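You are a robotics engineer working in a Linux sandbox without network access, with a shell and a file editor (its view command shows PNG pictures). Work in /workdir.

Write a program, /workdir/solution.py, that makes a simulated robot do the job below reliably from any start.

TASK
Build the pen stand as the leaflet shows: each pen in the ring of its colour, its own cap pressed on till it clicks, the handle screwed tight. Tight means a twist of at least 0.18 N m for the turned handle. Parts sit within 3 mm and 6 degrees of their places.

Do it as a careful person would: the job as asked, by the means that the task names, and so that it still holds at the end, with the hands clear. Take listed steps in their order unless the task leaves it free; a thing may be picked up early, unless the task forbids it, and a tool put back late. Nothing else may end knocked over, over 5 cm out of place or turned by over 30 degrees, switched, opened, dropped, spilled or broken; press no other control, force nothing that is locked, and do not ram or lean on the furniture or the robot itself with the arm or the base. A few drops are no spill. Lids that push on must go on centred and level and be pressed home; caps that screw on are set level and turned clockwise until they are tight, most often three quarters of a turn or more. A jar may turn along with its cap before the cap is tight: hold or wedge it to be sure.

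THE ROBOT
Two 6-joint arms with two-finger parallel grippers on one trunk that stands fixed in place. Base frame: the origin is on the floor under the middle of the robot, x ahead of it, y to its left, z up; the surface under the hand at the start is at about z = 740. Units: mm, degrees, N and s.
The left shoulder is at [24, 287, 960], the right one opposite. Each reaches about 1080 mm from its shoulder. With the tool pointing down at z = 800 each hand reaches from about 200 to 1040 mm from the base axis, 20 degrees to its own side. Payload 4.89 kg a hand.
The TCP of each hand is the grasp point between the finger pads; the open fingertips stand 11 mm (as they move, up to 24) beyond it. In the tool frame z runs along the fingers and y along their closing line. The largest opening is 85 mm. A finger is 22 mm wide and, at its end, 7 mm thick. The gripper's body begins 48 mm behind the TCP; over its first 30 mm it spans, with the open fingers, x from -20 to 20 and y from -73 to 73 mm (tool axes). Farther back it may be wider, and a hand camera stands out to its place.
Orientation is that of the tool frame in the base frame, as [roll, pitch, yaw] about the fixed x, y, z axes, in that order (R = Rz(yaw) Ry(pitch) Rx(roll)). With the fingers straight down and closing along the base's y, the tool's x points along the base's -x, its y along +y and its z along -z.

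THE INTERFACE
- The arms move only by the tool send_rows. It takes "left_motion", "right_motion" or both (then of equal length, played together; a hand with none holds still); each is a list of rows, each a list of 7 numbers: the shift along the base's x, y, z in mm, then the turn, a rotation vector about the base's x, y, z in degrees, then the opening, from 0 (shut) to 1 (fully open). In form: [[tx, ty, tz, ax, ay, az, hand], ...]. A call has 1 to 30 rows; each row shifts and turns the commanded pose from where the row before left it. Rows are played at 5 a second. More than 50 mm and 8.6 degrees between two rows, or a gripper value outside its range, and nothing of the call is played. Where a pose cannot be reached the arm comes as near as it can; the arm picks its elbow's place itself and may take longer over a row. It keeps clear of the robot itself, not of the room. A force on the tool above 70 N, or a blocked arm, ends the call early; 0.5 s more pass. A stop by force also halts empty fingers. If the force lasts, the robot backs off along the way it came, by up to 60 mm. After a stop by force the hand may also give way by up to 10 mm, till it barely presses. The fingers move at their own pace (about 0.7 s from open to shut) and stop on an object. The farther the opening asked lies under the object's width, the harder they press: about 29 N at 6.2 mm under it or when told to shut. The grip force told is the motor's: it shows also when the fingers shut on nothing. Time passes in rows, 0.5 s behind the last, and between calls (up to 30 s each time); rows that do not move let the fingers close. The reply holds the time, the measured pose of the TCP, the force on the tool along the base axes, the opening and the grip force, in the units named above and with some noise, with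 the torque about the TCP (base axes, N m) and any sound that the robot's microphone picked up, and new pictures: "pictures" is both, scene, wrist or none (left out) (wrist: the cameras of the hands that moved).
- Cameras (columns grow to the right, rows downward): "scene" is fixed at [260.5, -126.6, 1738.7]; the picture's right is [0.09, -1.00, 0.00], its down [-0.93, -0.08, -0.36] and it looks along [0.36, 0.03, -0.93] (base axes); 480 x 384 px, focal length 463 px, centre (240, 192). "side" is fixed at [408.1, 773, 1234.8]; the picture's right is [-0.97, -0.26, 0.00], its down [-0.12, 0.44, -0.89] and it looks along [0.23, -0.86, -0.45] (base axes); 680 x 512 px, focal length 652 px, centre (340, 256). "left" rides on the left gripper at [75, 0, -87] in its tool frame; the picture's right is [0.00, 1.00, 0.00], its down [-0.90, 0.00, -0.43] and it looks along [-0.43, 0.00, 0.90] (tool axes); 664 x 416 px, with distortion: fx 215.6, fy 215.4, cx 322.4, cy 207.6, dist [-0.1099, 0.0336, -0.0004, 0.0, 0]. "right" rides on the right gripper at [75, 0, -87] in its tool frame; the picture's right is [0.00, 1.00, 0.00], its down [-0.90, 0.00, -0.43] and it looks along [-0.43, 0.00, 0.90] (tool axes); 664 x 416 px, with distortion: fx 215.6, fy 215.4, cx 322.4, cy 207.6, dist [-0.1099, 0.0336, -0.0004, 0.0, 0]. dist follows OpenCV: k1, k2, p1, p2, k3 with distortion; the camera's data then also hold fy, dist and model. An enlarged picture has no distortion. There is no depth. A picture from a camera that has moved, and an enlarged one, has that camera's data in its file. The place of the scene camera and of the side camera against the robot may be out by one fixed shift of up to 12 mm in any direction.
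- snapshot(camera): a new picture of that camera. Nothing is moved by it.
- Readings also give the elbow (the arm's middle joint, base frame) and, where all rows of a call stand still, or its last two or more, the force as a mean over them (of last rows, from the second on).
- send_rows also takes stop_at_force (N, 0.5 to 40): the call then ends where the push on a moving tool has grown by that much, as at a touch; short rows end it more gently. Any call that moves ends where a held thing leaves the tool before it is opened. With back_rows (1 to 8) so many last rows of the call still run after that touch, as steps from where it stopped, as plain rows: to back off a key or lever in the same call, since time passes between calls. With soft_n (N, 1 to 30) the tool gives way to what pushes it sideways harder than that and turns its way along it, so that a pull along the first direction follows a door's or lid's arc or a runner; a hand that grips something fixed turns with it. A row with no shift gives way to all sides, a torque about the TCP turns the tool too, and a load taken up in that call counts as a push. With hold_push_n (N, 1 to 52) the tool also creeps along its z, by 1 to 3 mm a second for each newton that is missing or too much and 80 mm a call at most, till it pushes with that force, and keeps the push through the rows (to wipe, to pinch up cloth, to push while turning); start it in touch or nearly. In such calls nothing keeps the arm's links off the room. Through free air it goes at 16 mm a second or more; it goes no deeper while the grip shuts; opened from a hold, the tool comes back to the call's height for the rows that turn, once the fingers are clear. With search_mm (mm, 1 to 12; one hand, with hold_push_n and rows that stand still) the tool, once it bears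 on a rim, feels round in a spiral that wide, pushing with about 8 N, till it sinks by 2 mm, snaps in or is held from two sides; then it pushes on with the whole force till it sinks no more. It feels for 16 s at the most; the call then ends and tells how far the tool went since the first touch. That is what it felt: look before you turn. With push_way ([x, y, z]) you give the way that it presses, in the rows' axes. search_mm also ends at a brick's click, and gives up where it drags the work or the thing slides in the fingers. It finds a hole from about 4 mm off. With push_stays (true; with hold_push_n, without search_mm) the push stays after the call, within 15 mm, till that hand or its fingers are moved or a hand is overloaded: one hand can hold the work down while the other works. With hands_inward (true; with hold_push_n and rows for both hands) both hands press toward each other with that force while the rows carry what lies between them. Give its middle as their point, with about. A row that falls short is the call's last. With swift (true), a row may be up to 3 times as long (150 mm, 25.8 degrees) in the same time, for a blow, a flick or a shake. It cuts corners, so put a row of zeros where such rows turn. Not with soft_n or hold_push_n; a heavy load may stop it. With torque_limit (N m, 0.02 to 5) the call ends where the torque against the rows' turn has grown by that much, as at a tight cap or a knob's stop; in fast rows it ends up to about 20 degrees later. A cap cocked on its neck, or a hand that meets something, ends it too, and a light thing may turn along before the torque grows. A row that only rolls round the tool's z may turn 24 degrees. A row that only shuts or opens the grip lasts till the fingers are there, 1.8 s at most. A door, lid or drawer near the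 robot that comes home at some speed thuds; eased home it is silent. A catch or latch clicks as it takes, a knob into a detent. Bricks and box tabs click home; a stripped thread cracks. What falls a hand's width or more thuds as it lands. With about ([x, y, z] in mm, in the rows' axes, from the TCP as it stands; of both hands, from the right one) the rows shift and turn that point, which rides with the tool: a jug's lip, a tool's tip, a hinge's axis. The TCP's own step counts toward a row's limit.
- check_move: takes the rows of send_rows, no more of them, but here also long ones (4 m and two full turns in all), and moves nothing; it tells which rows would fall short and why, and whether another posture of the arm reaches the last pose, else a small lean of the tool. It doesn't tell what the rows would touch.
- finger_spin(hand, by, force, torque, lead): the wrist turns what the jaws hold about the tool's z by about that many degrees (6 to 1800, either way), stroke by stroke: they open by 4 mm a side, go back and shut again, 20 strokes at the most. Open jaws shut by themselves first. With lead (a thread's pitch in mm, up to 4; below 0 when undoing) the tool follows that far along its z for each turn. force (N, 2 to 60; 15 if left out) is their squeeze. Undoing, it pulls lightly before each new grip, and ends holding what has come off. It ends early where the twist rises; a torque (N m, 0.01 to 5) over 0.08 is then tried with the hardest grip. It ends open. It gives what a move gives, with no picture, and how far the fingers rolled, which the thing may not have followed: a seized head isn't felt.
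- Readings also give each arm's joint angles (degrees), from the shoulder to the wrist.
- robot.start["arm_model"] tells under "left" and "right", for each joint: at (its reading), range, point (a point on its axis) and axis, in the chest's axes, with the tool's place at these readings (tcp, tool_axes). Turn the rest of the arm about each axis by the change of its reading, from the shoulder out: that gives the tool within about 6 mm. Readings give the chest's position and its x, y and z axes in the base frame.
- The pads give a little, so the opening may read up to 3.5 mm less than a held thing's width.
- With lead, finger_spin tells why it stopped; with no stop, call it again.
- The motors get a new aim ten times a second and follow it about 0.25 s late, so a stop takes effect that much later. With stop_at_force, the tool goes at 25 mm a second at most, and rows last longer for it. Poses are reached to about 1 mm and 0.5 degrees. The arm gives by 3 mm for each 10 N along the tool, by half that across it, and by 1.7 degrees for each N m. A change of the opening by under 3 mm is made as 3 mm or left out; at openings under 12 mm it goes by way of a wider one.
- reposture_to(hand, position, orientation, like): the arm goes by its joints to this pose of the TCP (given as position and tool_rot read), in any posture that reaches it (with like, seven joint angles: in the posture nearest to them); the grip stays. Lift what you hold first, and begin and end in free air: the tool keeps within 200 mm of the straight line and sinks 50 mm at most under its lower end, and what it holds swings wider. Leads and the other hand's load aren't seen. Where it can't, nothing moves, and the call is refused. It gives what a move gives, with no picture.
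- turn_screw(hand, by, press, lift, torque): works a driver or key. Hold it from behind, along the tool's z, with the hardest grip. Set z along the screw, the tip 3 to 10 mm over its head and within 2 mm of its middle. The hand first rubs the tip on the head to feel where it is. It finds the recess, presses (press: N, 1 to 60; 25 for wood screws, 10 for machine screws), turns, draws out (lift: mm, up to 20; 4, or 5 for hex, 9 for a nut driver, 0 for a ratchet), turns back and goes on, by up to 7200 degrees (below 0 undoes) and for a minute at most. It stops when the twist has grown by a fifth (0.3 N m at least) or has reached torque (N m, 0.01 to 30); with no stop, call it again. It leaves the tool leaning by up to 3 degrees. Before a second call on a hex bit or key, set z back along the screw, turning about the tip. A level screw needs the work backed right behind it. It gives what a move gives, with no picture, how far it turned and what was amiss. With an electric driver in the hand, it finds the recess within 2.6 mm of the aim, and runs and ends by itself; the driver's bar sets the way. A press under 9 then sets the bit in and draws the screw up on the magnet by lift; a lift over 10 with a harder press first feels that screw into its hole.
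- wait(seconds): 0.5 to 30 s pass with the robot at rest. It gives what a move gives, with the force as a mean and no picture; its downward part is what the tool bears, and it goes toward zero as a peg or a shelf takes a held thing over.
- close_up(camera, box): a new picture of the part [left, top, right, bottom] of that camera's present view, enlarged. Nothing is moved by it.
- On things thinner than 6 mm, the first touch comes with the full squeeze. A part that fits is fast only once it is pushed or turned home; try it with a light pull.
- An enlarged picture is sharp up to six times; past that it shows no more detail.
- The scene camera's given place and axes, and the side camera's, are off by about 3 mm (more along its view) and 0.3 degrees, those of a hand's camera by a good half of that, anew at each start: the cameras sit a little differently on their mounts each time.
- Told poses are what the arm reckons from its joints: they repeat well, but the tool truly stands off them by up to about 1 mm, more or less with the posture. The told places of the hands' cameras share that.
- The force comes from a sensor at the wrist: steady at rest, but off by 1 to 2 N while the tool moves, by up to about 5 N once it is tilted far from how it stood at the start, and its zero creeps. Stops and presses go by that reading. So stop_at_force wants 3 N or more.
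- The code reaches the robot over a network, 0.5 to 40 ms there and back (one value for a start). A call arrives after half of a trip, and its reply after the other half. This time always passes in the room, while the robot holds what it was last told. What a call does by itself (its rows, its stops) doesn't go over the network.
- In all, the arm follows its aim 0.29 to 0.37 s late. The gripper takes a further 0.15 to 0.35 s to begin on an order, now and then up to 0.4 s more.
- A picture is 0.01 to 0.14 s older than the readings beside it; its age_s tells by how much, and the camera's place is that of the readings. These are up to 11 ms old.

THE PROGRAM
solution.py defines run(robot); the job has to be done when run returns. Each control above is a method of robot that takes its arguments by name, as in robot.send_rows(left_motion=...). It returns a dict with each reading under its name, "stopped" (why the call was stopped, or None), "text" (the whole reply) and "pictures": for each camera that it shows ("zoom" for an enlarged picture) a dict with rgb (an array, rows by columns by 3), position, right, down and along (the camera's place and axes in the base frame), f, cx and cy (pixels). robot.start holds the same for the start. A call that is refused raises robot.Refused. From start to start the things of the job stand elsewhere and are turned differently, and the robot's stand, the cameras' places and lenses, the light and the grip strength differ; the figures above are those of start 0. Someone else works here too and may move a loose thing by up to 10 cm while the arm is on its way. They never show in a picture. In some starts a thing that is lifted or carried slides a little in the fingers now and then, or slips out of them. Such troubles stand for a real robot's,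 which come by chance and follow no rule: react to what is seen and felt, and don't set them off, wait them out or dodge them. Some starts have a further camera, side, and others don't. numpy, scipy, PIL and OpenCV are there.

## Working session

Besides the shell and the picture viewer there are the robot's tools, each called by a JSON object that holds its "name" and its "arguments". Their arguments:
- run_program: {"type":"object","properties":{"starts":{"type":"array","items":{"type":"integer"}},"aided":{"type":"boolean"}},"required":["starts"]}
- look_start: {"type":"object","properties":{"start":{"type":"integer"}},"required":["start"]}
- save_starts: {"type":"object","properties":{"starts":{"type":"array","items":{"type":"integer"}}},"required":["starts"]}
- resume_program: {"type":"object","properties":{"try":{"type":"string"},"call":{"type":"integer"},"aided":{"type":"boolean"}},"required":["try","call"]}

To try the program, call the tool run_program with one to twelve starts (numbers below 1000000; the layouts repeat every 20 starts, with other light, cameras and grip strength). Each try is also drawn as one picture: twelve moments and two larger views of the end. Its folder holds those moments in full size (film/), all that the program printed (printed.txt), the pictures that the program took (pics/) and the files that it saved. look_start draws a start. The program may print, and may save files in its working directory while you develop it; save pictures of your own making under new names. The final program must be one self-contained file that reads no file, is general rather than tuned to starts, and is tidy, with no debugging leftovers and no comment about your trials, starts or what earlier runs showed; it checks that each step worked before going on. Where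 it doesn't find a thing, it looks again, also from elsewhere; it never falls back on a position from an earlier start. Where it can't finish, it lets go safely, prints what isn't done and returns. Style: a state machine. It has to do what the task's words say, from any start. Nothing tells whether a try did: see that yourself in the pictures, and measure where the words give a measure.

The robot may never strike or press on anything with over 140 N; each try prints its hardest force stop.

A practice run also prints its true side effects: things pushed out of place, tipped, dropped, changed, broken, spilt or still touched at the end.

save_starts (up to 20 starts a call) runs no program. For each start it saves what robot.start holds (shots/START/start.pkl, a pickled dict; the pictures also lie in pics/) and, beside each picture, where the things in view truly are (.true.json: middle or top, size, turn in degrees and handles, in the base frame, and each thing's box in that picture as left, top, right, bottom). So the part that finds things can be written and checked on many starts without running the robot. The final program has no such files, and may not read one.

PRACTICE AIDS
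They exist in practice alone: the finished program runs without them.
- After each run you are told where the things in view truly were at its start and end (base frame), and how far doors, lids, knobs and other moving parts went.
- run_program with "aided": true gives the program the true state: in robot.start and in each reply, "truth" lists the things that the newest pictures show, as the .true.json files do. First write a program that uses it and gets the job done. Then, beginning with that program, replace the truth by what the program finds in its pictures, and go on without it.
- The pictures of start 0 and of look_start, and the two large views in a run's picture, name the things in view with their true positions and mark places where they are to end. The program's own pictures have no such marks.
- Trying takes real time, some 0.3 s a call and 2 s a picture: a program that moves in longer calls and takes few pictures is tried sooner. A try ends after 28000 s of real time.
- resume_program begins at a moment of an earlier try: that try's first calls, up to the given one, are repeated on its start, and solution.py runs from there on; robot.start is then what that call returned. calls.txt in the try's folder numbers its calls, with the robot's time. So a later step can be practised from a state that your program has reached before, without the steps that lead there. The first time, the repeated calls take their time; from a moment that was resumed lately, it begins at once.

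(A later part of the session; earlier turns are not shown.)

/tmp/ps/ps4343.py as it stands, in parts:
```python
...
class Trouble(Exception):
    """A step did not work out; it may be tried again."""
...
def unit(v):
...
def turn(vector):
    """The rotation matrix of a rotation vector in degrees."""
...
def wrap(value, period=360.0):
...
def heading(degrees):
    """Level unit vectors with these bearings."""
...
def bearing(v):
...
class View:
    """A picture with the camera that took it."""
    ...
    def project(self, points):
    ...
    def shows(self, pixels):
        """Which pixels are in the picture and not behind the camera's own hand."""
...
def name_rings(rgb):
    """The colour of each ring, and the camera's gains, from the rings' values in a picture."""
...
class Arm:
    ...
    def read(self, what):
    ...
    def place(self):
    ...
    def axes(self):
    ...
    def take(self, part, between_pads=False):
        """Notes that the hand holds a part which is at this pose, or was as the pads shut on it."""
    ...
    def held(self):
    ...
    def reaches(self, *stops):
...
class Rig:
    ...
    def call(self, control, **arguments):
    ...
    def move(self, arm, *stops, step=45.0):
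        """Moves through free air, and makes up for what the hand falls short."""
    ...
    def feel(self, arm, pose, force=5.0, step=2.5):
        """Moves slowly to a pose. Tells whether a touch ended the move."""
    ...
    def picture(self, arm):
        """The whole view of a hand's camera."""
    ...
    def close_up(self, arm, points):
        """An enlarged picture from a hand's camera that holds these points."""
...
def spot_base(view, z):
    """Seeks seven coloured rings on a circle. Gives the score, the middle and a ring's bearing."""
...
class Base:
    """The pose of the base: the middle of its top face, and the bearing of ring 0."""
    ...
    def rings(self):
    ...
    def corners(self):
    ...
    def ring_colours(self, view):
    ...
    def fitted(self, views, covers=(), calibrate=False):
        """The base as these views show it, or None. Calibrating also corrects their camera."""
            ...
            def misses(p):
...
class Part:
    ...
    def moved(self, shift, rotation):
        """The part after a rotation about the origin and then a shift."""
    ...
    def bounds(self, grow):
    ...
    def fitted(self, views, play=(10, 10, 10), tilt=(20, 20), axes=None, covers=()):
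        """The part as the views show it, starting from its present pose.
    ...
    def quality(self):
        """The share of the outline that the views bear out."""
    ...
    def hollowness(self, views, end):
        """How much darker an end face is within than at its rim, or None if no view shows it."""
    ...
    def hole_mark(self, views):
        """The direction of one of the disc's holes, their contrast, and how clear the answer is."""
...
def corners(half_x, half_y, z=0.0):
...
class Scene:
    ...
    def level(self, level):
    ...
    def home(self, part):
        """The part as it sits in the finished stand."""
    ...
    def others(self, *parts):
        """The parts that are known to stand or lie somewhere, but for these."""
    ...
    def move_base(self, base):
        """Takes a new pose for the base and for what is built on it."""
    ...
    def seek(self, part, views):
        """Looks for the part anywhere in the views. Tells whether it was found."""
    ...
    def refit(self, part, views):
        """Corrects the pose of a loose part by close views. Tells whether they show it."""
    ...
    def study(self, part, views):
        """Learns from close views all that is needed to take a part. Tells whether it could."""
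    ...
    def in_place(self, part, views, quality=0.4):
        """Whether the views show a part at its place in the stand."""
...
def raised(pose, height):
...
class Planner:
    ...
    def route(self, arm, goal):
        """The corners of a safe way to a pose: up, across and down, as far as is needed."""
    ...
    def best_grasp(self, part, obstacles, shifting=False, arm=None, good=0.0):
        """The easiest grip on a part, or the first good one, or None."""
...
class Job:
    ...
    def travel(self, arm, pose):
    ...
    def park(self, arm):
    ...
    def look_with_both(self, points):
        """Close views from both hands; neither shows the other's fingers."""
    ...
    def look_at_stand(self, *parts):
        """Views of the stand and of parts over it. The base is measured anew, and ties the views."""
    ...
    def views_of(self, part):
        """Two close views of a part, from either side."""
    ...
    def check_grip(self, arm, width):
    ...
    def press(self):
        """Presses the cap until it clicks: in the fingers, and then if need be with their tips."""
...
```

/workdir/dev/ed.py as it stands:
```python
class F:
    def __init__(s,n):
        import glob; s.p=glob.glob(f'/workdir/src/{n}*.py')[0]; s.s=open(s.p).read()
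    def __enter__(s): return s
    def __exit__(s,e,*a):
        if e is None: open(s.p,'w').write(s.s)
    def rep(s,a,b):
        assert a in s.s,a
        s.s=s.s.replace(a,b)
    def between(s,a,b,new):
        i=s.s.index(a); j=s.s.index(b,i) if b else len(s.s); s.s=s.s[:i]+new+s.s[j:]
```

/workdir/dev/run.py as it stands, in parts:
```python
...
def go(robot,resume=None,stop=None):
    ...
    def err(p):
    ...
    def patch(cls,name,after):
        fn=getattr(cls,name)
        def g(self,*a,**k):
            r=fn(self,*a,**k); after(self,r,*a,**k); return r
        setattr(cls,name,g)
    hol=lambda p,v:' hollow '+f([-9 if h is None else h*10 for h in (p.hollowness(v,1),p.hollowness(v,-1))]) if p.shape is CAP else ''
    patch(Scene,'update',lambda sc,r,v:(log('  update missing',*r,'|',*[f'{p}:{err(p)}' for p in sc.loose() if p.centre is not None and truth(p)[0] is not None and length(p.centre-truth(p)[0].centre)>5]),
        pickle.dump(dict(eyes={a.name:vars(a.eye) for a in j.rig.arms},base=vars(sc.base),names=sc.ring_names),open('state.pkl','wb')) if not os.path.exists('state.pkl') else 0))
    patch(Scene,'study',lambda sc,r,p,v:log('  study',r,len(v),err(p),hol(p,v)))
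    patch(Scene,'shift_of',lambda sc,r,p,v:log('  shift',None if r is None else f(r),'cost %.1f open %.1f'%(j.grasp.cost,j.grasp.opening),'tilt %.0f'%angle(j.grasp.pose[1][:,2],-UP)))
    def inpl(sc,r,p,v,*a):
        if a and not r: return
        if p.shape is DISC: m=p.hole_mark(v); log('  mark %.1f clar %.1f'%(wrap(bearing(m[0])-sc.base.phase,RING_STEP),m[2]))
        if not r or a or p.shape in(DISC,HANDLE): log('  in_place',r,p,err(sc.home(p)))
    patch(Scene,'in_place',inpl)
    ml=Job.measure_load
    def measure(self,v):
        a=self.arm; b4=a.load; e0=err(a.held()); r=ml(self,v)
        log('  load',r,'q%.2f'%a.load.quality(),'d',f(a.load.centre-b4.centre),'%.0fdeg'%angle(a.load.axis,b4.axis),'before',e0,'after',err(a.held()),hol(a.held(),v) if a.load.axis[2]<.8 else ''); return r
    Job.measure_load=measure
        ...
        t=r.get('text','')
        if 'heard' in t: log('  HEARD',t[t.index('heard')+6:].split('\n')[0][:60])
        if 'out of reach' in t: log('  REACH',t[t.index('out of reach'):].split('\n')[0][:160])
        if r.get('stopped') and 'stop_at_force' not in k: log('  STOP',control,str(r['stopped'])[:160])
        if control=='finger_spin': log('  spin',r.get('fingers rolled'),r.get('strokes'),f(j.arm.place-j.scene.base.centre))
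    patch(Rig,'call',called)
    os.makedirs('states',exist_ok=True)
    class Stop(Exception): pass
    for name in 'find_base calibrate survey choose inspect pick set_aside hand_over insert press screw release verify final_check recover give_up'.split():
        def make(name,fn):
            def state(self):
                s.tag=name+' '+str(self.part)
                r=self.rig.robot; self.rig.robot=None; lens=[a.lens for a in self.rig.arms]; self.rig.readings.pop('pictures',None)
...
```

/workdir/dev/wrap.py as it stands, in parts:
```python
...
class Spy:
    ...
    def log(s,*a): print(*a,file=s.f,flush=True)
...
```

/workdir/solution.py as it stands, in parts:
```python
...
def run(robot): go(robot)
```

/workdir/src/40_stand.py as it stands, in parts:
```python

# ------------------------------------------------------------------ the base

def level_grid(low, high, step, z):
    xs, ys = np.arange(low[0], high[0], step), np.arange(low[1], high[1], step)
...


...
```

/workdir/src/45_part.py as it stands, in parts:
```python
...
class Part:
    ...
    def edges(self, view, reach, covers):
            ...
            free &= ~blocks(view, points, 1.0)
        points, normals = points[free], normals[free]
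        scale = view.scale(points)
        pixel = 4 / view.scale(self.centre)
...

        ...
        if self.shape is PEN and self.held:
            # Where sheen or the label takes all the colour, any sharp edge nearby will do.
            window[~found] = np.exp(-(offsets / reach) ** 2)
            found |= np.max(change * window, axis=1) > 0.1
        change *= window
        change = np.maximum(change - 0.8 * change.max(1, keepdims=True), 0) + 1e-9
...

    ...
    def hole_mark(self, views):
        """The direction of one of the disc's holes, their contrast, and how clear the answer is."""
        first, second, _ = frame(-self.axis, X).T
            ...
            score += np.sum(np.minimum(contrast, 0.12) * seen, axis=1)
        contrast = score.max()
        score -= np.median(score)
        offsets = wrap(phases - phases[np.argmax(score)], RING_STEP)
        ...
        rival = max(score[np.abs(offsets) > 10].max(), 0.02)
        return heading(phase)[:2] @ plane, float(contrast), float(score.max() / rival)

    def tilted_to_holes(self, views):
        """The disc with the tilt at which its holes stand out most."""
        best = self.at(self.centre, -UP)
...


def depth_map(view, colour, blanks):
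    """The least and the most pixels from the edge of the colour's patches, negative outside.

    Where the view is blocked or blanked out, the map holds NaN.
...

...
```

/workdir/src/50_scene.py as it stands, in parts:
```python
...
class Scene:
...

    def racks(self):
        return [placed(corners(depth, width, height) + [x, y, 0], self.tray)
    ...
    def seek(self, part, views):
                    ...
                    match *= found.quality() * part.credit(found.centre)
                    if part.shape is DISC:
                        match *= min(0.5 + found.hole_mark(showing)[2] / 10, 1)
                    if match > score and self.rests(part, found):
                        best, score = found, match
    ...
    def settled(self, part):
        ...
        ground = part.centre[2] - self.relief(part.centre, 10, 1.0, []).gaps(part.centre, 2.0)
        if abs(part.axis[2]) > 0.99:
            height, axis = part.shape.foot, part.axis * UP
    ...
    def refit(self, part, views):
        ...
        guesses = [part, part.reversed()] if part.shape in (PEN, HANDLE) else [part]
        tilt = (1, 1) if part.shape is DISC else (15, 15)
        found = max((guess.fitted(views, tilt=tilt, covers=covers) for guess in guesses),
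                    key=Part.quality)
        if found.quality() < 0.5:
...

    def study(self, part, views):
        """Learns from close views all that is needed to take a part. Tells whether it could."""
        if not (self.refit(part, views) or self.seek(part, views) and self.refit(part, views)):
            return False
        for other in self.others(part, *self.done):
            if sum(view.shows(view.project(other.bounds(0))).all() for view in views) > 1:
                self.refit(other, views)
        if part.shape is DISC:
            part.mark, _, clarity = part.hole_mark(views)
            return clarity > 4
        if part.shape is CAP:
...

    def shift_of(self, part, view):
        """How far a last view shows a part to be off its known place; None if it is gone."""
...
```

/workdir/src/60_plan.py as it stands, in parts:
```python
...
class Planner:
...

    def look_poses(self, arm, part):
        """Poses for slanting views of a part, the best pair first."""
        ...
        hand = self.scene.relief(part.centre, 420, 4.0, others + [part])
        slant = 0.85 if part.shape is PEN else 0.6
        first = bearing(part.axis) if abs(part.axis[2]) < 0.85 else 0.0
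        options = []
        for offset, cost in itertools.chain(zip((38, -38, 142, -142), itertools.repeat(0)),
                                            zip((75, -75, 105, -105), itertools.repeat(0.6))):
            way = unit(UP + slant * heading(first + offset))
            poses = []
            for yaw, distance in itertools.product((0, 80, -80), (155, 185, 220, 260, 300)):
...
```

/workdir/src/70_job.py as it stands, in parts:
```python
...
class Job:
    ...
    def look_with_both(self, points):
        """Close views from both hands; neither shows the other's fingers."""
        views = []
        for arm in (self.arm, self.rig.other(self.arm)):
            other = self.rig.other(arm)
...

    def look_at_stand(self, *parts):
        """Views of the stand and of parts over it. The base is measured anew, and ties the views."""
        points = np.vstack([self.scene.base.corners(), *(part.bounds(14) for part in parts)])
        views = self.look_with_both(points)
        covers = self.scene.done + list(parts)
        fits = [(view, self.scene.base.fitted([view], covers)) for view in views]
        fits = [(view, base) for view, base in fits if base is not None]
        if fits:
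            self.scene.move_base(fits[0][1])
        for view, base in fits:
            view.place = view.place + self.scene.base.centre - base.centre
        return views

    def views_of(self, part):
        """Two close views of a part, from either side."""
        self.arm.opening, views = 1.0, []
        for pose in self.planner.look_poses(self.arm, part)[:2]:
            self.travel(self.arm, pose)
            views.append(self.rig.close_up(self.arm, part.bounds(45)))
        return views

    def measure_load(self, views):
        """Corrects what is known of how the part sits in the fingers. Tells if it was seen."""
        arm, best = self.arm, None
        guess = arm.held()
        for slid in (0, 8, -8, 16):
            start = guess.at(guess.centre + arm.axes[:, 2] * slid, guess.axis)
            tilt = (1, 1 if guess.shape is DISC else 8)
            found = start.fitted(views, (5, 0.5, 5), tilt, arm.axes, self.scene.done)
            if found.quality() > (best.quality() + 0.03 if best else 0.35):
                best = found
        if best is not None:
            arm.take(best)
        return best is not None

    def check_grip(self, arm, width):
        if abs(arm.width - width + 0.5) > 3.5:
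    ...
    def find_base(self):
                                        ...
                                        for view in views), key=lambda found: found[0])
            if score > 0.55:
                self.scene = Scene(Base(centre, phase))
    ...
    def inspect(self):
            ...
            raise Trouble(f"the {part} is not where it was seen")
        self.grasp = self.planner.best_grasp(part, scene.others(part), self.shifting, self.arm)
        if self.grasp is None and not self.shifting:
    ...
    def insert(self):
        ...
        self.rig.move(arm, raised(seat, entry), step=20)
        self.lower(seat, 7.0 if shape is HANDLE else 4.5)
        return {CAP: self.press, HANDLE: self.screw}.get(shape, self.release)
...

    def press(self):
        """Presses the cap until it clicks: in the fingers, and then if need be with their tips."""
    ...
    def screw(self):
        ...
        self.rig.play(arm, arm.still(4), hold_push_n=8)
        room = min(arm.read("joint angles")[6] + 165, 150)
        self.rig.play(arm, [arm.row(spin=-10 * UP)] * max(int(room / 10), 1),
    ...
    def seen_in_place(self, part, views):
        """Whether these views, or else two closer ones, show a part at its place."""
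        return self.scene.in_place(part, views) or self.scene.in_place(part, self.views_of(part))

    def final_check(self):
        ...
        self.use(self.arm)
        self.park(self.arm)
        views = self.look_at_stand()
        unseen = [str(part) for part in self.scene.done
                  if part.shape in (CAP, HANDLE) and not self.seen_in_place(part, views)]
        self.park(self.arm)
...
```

```bash
cd /workdir/dev; cat > e1.py <<'E'
from ed import F
with F(45) as f:
    f.between('''
    def tilted_to_holes''','''

def depth_map''','')
    f.rep('''        """The direction of one of the disc's holes, their contrast, and how clear the answer is."""''',
          '''        """The direction of one of the disc's holes, and how clear that answer is."""''')
    f.rep('''        contrast = score.max()
''','')
    f.rep('''plane, float(contrast), float(score.max() / rival)''','''plane, float(score.max() / rival)''')
    f.rep('''        points, normals = points[free], normals[free]
''','''        points, normals, stations = points[free], normals[free], stations[free]
''')
    f.rep('''            # Where sheen or the label takes all the colour, any sharp edge nearby will do.
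            window[~found] = np.exp(-(offsets / reach) ** 2)
            found |= np.max(change * window, axis=1) > 0.1
''','''            # Where sheen or the label takes all colour from a side, any sharp edge nearby will do.
            side = (stations > PEN.painted[0][0, 0] + 1) & (stations < PEN.foot - 1)
            window[~found] = np.exp(-(offsets / reach) ** 2)
            found |= side & (np.max(change * window, axis=1) > 0.1)
''')
with F(50) as f:
    f.rep("found.hole_mark(showing)[2]","found.hole_mark(showing)[1]")
    f.rep("        if abs(part.axis[2]) > 0.99:","        if abs(part.axis[2]) > (0.998 if part.shape is DISC else 0.99):")
    f.rep('''        tilt = (1, 1) if part.shape is DISC else (15, 15)
        found = max((guess.fitted(views, tilt=tilt, covers=covers) for guess in guesses),
''','''        found = max((guess.fitted(views, tilt=(15, 15), covers=covers) for guess in guesses),
''')
    f.rep('''        if part.shape is DISC:
            found = found.tilted_to_holes(views)
''','')
    f.between('''    def study(self''','''    def shift_of''','''    def study(self, part, views):
        """Measures a part and its neighbours in close views. Tells whether they show the part."""
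        if not (self.refit(part, views) or self.seek(part, views) and self.refit(part, views)):
            return False
        for other in self.others(part, *self.done):
            if sum(view.shows(view.project(other.bounds(0))).all() for view in views) > 1:
                self.refit(other, views)
        return True

''')
    f.rep('''    def racks(self):''','''    def track_base(self, views, covers):
        """Measures the base anew, and ties the views to it. Tells whether any shows it."""
        fits = [(view, self.base.fitted([view], self.done + covers)) for view in views]
        fits = [(view, base) for view, base in fits if base is not None]
        if fits:
            self.move_base(fits[0][1])
        for view, base in fits:
            view.place = view.place + self.base.centre - base.centre
        return bool(fits)

    def seek_base(self, views):
        """Looks for the base anywhere, in case it was moved. Its colours tell how it is turned."""
        for view in views:
            score, centre, phase = spot_base(view, self.level(0))
            base = Base(centre, phase).fitted([view]) if score > RINGS_SCORE else None
            if base is not None:
                names, _ = name_rings(base.ring_colours(view))
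                steps = [(names.index(name) - n) % 7 for n, name in enumerate(self.ring_names)]
                if len(set(steps)) == 1:
                    self.move_base(Base(base.centre, base.phase + RING_STEP * steps[0]))
                    return

    def racks(self):''')
with F(45) as f:
    f.rep('''        return heading(phase)[:2] @ plane, float(score.max() / rival)
''','''        return heading(phase)[:2] @ plane, float(score.max() / rival)

    def orient(self, views):
        """Finds where a disc has its holes and a cap its mouth. Tells whether that is sure."""
        if self.shape is DISC:
            self.mark, clarity = self.hole_mark(views)
            return clarity > 4
        if self.shape is CAP:
            sign = sum(end * np.clip(hollow - HOLLOW, -0.2, 0.2) for end in (1, -1)
                       if (hollow := self.hollowness(views, end)) is not None)
            if sign < 0:
                self.axis = -self.axis
            return abs(sign) > 0.08
        return True
''')
with F(40) as f:
    f.rep('''def level_grid(''','''RINGS_SCORE = 0.55  # from this score on, spot_base has found the base


def level_grid(''')
    f.rep('''# ------------------------------------------------------------------ the base

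RINGS''','''# ------------------------------------------------------------------ the base

RINGS''')
with F(60) as f:
    f.rep('''    def look_poses(''','''    def passable(self, arm, goal):
        """Whether the arm can follow the safe way to a pose."""
        return arm.reaches(goal) and arm.reaches(*self.route(arm, goal), goal)

    def look_poses(''')
    f.rep("slant = 0.85 if part.shape is PEN else 0.6","slant = 0.8 if part.shape in (PEN, CAP) else 0.6")
    f.rep('''        options = []
        for offset, cost in itertools.chain(zip((38, -38, 142, -142), itertools.repeat(0)),
                                            zip((75, -75, 105, -105), itertools.repeat(0.6))):
            way = unit(UP + slant * heading(first + offset))
''','''        options = []
        for offset in (38, -38, 142, -142, 75, -75, 105, -105):
            way = unit(UP + slant * heading(first + offset))
            cost = (1.2 if part.shape is CAP else 0.6) * (60 < abs(offset) < 120)
''')
with F(70) as f:
    f.between('''    def look_at_stand(''','''    def check_grip''','''    def look_at_stand(self, *parts):
        """Views of the stand and of parts over it. The base is measured anew in them."""
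        scene = self.scene
        points = np.vstack([scene.base.corners(), *(part.bounds(14) for part in parts),
                            *(part.bounds(4) for part in scene.done)])
        views = self.look_with_both(points)
        if not scene.track_base(views, list(parts)):
            scene.seek_base([self.rig.picture(arm) for arm in self.rig.arms])
        return views

    def looks(self, part, border):
        """Gathers close views of a part from other sides. Yields all so far, from two on."""
        self.arm.opening, views = 1.0, []
        for pose in self.planner.look_poses(self.arm, part):
            if len(views) < 4 and self.planner.passable(self.arm, pose):
                self.travel(self.arm, pose)
                views.append(self.rig.close_up(self.arm, part.bounds(border)))
                if len(views) > 1:
                    yield views

    def measure_load(self, views):
        """Corrects what is known of how the part sits in the fingers."""
        arm, best = self.arm, None
        guess = arm.held()
        for slid in (0, 8, -8, 16):
            start = guess.at(guess.centre + arm.axes[:, 2] * slid, guess.axis)
            found = start.fitted(views, (5, 0.5, 5), (1, 8), arm.axes, self.scene.done)
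            if found.quality() > (best.quality() + 0.05 if best else 0.35):
                best = found
        if best is not None:
            arm.take(best)

''')
    f.rep("if score > 0.55:","if score > RINGS_SCORE:")
    f.rep('''        views = []
        for spots in (((-150''','''        self.park(self.arm)
        self.look_at_stand()
        views = []
        for spots in (((-150''')
    f.between('''        self.arm.opening, views = 1.0, []
        for pose in self.planner.look_poses(self.arm, part)[:4]:''','''        self.grasp = self.planner.best_grasp(part, scene.others(part), self.shifting''','''        seen = False
        for views in self.looks(part, 62 if part.shape is DISC else 30):
            seen = scene.study(part, views)
            if seen and part.orient(views):
                break
        if not seen:
            part.misses.append(part.centre)
            raise Trouble(f"the {part} is not where it was seen")
''')
    f.between('''        self.lower(seat, 7.0''','''    def press(self)''','''        self.lower(seat, 8.0 if shape is HANDLE else 6.0)
        return {DISC: self.turn_disc, CAP: self.press, HANDLE: self.screw}.get(shape, self.release)

    def lower(self, seat, near):
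        """Lowers the load to its seat. Where it is blocked, it is tried a little to each side."""
        arm, shape = self.arm, self.part.shape
        offsets = [np.zeros(3), *(1.7 * heading(np.arange(0, 360, 60))),
                   *(3.6 * heading(np.arange(0, 360, 40)))]
        tried, least, offset = 0, np.inf, offsets[0]
        while True:
            touched = self.rig.feel(arm, (seat[0] + offset - UP * 10, seat[1]), 6)
            self.check_grip(arm, shape.width)
            if not touched:
                raise Trouble(f"the {self.part} finds no seat")
            height = arm.place[2] - seat[0][2]
            if height < near:
                return
            tried = 0 if height < least - 5 and offset.any() else tried + 1
            least = min(least, height)
            guided = shape is PEN and height < DISC_TOP
            if tried >= (7 if guided else len(offsets)):
                if height < 9.5:
                    return
                raise Trouble(f"the {self.part} is blocked {height:.0f} mm above its seat")
            offset = offsets[tried]
            self.rig.move(arm, raised(arm.pose, 3))
            self.rig.move(arm, (seat[0] + offset + UP * (height + 6), seat[1]))

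    def turn_disc(self):
        """Turns the seated disc until its holes are over the rings."""
        arm = self.arm
        for _ in range(3):
            views = self.look_at_stand(arm.held())
            mark, clarity = self.scene.home(self.part).hole_mark(views)
            spin = wrap(self.scene.base.phase - bearing(mark), RING_STEP)
            if clarity < 3 or abs(spin) < 1:
                break
            pose = arm.place, turn(UP * spin) @ arm.axes
            self.rig.move(arm, raised(arm.pose, 3), raised(pose, 3))
            self.rig.feel(arm, raised(pose, -2), 6)
        return self.release

''')
    f.rep('''room = min(arm.read("joint angles")[6] + 165, 150)''','''room = min(165 - arm.read("joint angles")[6], 150)''')
    f.rep('''        """Whether these views, or else two closer ones, show a part at its place."""
        return self.scene.in_place(part, views) or self.scene.in_place(part, self.views_of(part))
''','''        """Whether these views, or else closer ones, show a part at its place."""
        return any(self.scene.in_place(part, some)
                   for some in itertools.chain([views], self.looks(part, 45)))
''')
E
python e1.py
python - <<'E'
s=open('/workdir/dev/run.py').read()
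s=s.replace("m[2]))","m[1]))").replace("insert press screw","insert turn_disc press screw")
s=s.replace("log('  load',r,","log('  load',a.load is not b4,")
s=s.replace("""    def inpl(""","""    patch(Scene,'track_base',lambda sc,r,v,c:r or log('  base not tracked'))
    patch(Scene,'seek_base',lambda sc,r,v:log('  base sought',f(sc.base.centre),'%.1f'%sc.base.phase))
    def inpl(""")
s=s.replace("""    patch(Scene,'study',lambda sc,r,p,v:log('  study',r,len(v),err(p),hol(p,v)))""","""    patch(Scene,'study',lambda sc,r,p,v:r or log('  study',r,len(v),err(p),hol(p,v)))
    patch(Part,'orient',lambda p,r,v:log('  study',r,len(v),err(p),hol(p,v)))
    patch(Part,'hole_mark',lambda p,r,v:s.tag.startswith('turn_disc') and log('  mark %.1f clar %.1f'%(wrap(bearing(r[0])-j.scene.base.phase,RING_STEP),r[1])))""")
open('/workdir/dev/run.py','w').write(s)
E
cd ..; cat src/*.py > /tmp/sol.py; python -c "import ast;ast.parse(open('/tmp/sol.py').read())"; awk 'length>100' /tmp/sol.py; grep -n "J7\|joint angles" runs/021_start3/trace.txt | head -2; grep -n "views_of\|tilted_to" /tmp/sol.py; cat solution.py
```

```text
        """Whether a part is known to sit on its place, if perhaps not yet pressed or screwed home."""
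                             for rise in rises]) for rises in ((0, 0.35, -0.35), (0.8, -0.8, 2, -2)))
            views.append(View(self.rig.call("snapshot", camera="scene")["pictures"]["scene"], Eye()))
import sys; sys.path.insert(0,'/workdir/dev')
from run import go
def run(robot): go(robot)
```

```bash
cd /workdir/dev; cat > e1.py <<'E'
from ed import F
with F(50) as f:
    f.between('''    def seek_base(''','''    def racks''','''    def seek_base(self, views):
        """Looks for the base anywhere, and tells whether it was moved. The colours give its turn."""
        for view in views:
            score, centre, phase = spot_base(view, self.level(0))
            base = Base(centre, phase).fitted([view]) if score > RINGS_SCORE else None
            if base is None:
                continue
            names, _ = name_rings(base.ring_colours(view))
            steps = [(names.index(name) - n) % 7 for n, name in enumerate(self.ring_names)]
            base.phase += RING_STEP * steps[0]
            if len(set(steps)) == 1 and np.abs(base.rings() - self.base.rings()).max() > 4:
                self.move_base(base)
                return True
        return False

''')
    f.rep('''"""Looks for the base anywhere, and tells whether it was moved. The colours give its turn."""''','''"""Looks for the base anywhere; the colours give its turn. Tells whether it was moved."""''')
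    f.rep('''"""Whether a part is known to sit on its place, if perhaps not yet pressed or screwed home."""''','''"""Whether a part is known to sit on its place, if perhaps not yet fast."""''')
    f.rep('''        flat, steep = (unit([way + UP * rise for way in heading(np.arange(0, 360, 10))
                             for rise in rises]) for rises in ((0, 0.35, -0.35), (0.8, -0.8, 2, -2)))
''','''        level = heading(np.arange(0, 360, 10))
        flat, steep = (unit([way + UP * rise for way in level for rise in rises])
                       for rises in ((0, 0.35, -0.35), (0.8, -0.8, 2, -2)))
''')
with F(70) as f:
    f.between('''        points = np.vstack([scene.base.corners(), *(part.bounds(14)''','''    def looks''','''        for _ in range(2):
            views = self.look_with_both(np.vstack([scene.base.corners(),
                                                   *(part.bounds(14) for part in parts),
                                                   *(part.bounds(4) for part in scene.done)]))
            if (scene.track_base(views, list(parts))
                    or not scene.seek_base([self.rig.picture(arm) for arm in self.rig.arms])):
                break
        return views

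''')
    f.rep('''            views = [self.rig.picture(arm) for arm in self.rig.arms]
            views.append(View(self.rig.call("snapshot", camera="scene")["pictures"]["scene"], Eye()))
''','''            overview = self.rig.call("snapshot", camera="scene")["pictures"]["scene"]
            views = [*map(self.rig.picture, self.rig.arms), View(overview, Eye())]
''')
E
python e1.py; sed -i "s/log('  base sought',/r and log('  base moved',/" run.py; cd ..;  cat src/*.py > /tmp/sol.py; python -c "import ast;ast.parse(open('/tmp/sol.py').read())"; awk 'length>100' /tmp/sol.py; cat dev/b.py | head -30
```

```text
"""dev: loads the program's source files as one module"""
import glob,json,pickle,sys,os
_src=''.join(open(f).read() for f in sorted(glob.glob('/workdir/src/*.py')))
os.makedirs('/tmp/ps',exist_ok=True); _fn='/tmp/ps/ps%d.py'%os.getpid(); open(_fn,'w').write(_src)
exec(compile(_src,_fn,'exec'))
def shot_truth(S):
    T={}
    for f in glob.glob(f'/workdir/shots/{S}/pics/*.true.json'):
        j=json.load(open(f)); L=j if isinstance(j,list) else j.get('things',j)
        for t in L: T[t['name']]=t
    return T
def mont(ims,cols,out='/workdir/v/a.png',w=None,h=None,tags=None):
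    w=w or max(i.shape[1] for i in ims); h=h or int(max(i.shape[0]*w/i.shape[1] for i in ims)); o=[]
    for k,i in enumerate(ims):
        if i.ndim==2: i=np.dstack([i]*3)
        if i.dtype!=np.uint8: i=np.uint8(np.clip(i*255.,0,255))
        sc=min(w/i.shape[1],h/i.shape[0]); j=cv2.resize(i,None,fx=sc,fy=sc,interpolation=cv2.INTER_AREA if sc<1 else cv2.INTER_LINEAR)[:h,:w]
        c=np.zeros((h,w,3),np.uint8); c[:j.shape[0],:j.shape[1]]=j
        if tags: cv2.putText(c,str(tags[k]),(4,14),0,.45,(255,255,255),1)
        o.append(c)
    o+=[o[0]*0]*(-len(o)%cols)
    cv2.imwrite(out,np.vstack([np.hstack(o[i:i+cols]) for i in range(0,len(o),cols)])[:,:,::-1])
np.set_printoptions(precision=2,suppress=True,linewidth=170)
def load(run):
    if not os.path.isdir(run): run=sorted(glob.glob(f'/workdir/runs/{run}'))[-1]
    L=pickle.load(open(run+'/log.pkl','rb'))
    for e in L: e['pic']['rgb']=cv2.imdecode(e['pic']['rgb'],-1)
    return L
def calibrated(run):
    """loads a survey run with calibrated cameras"""
```

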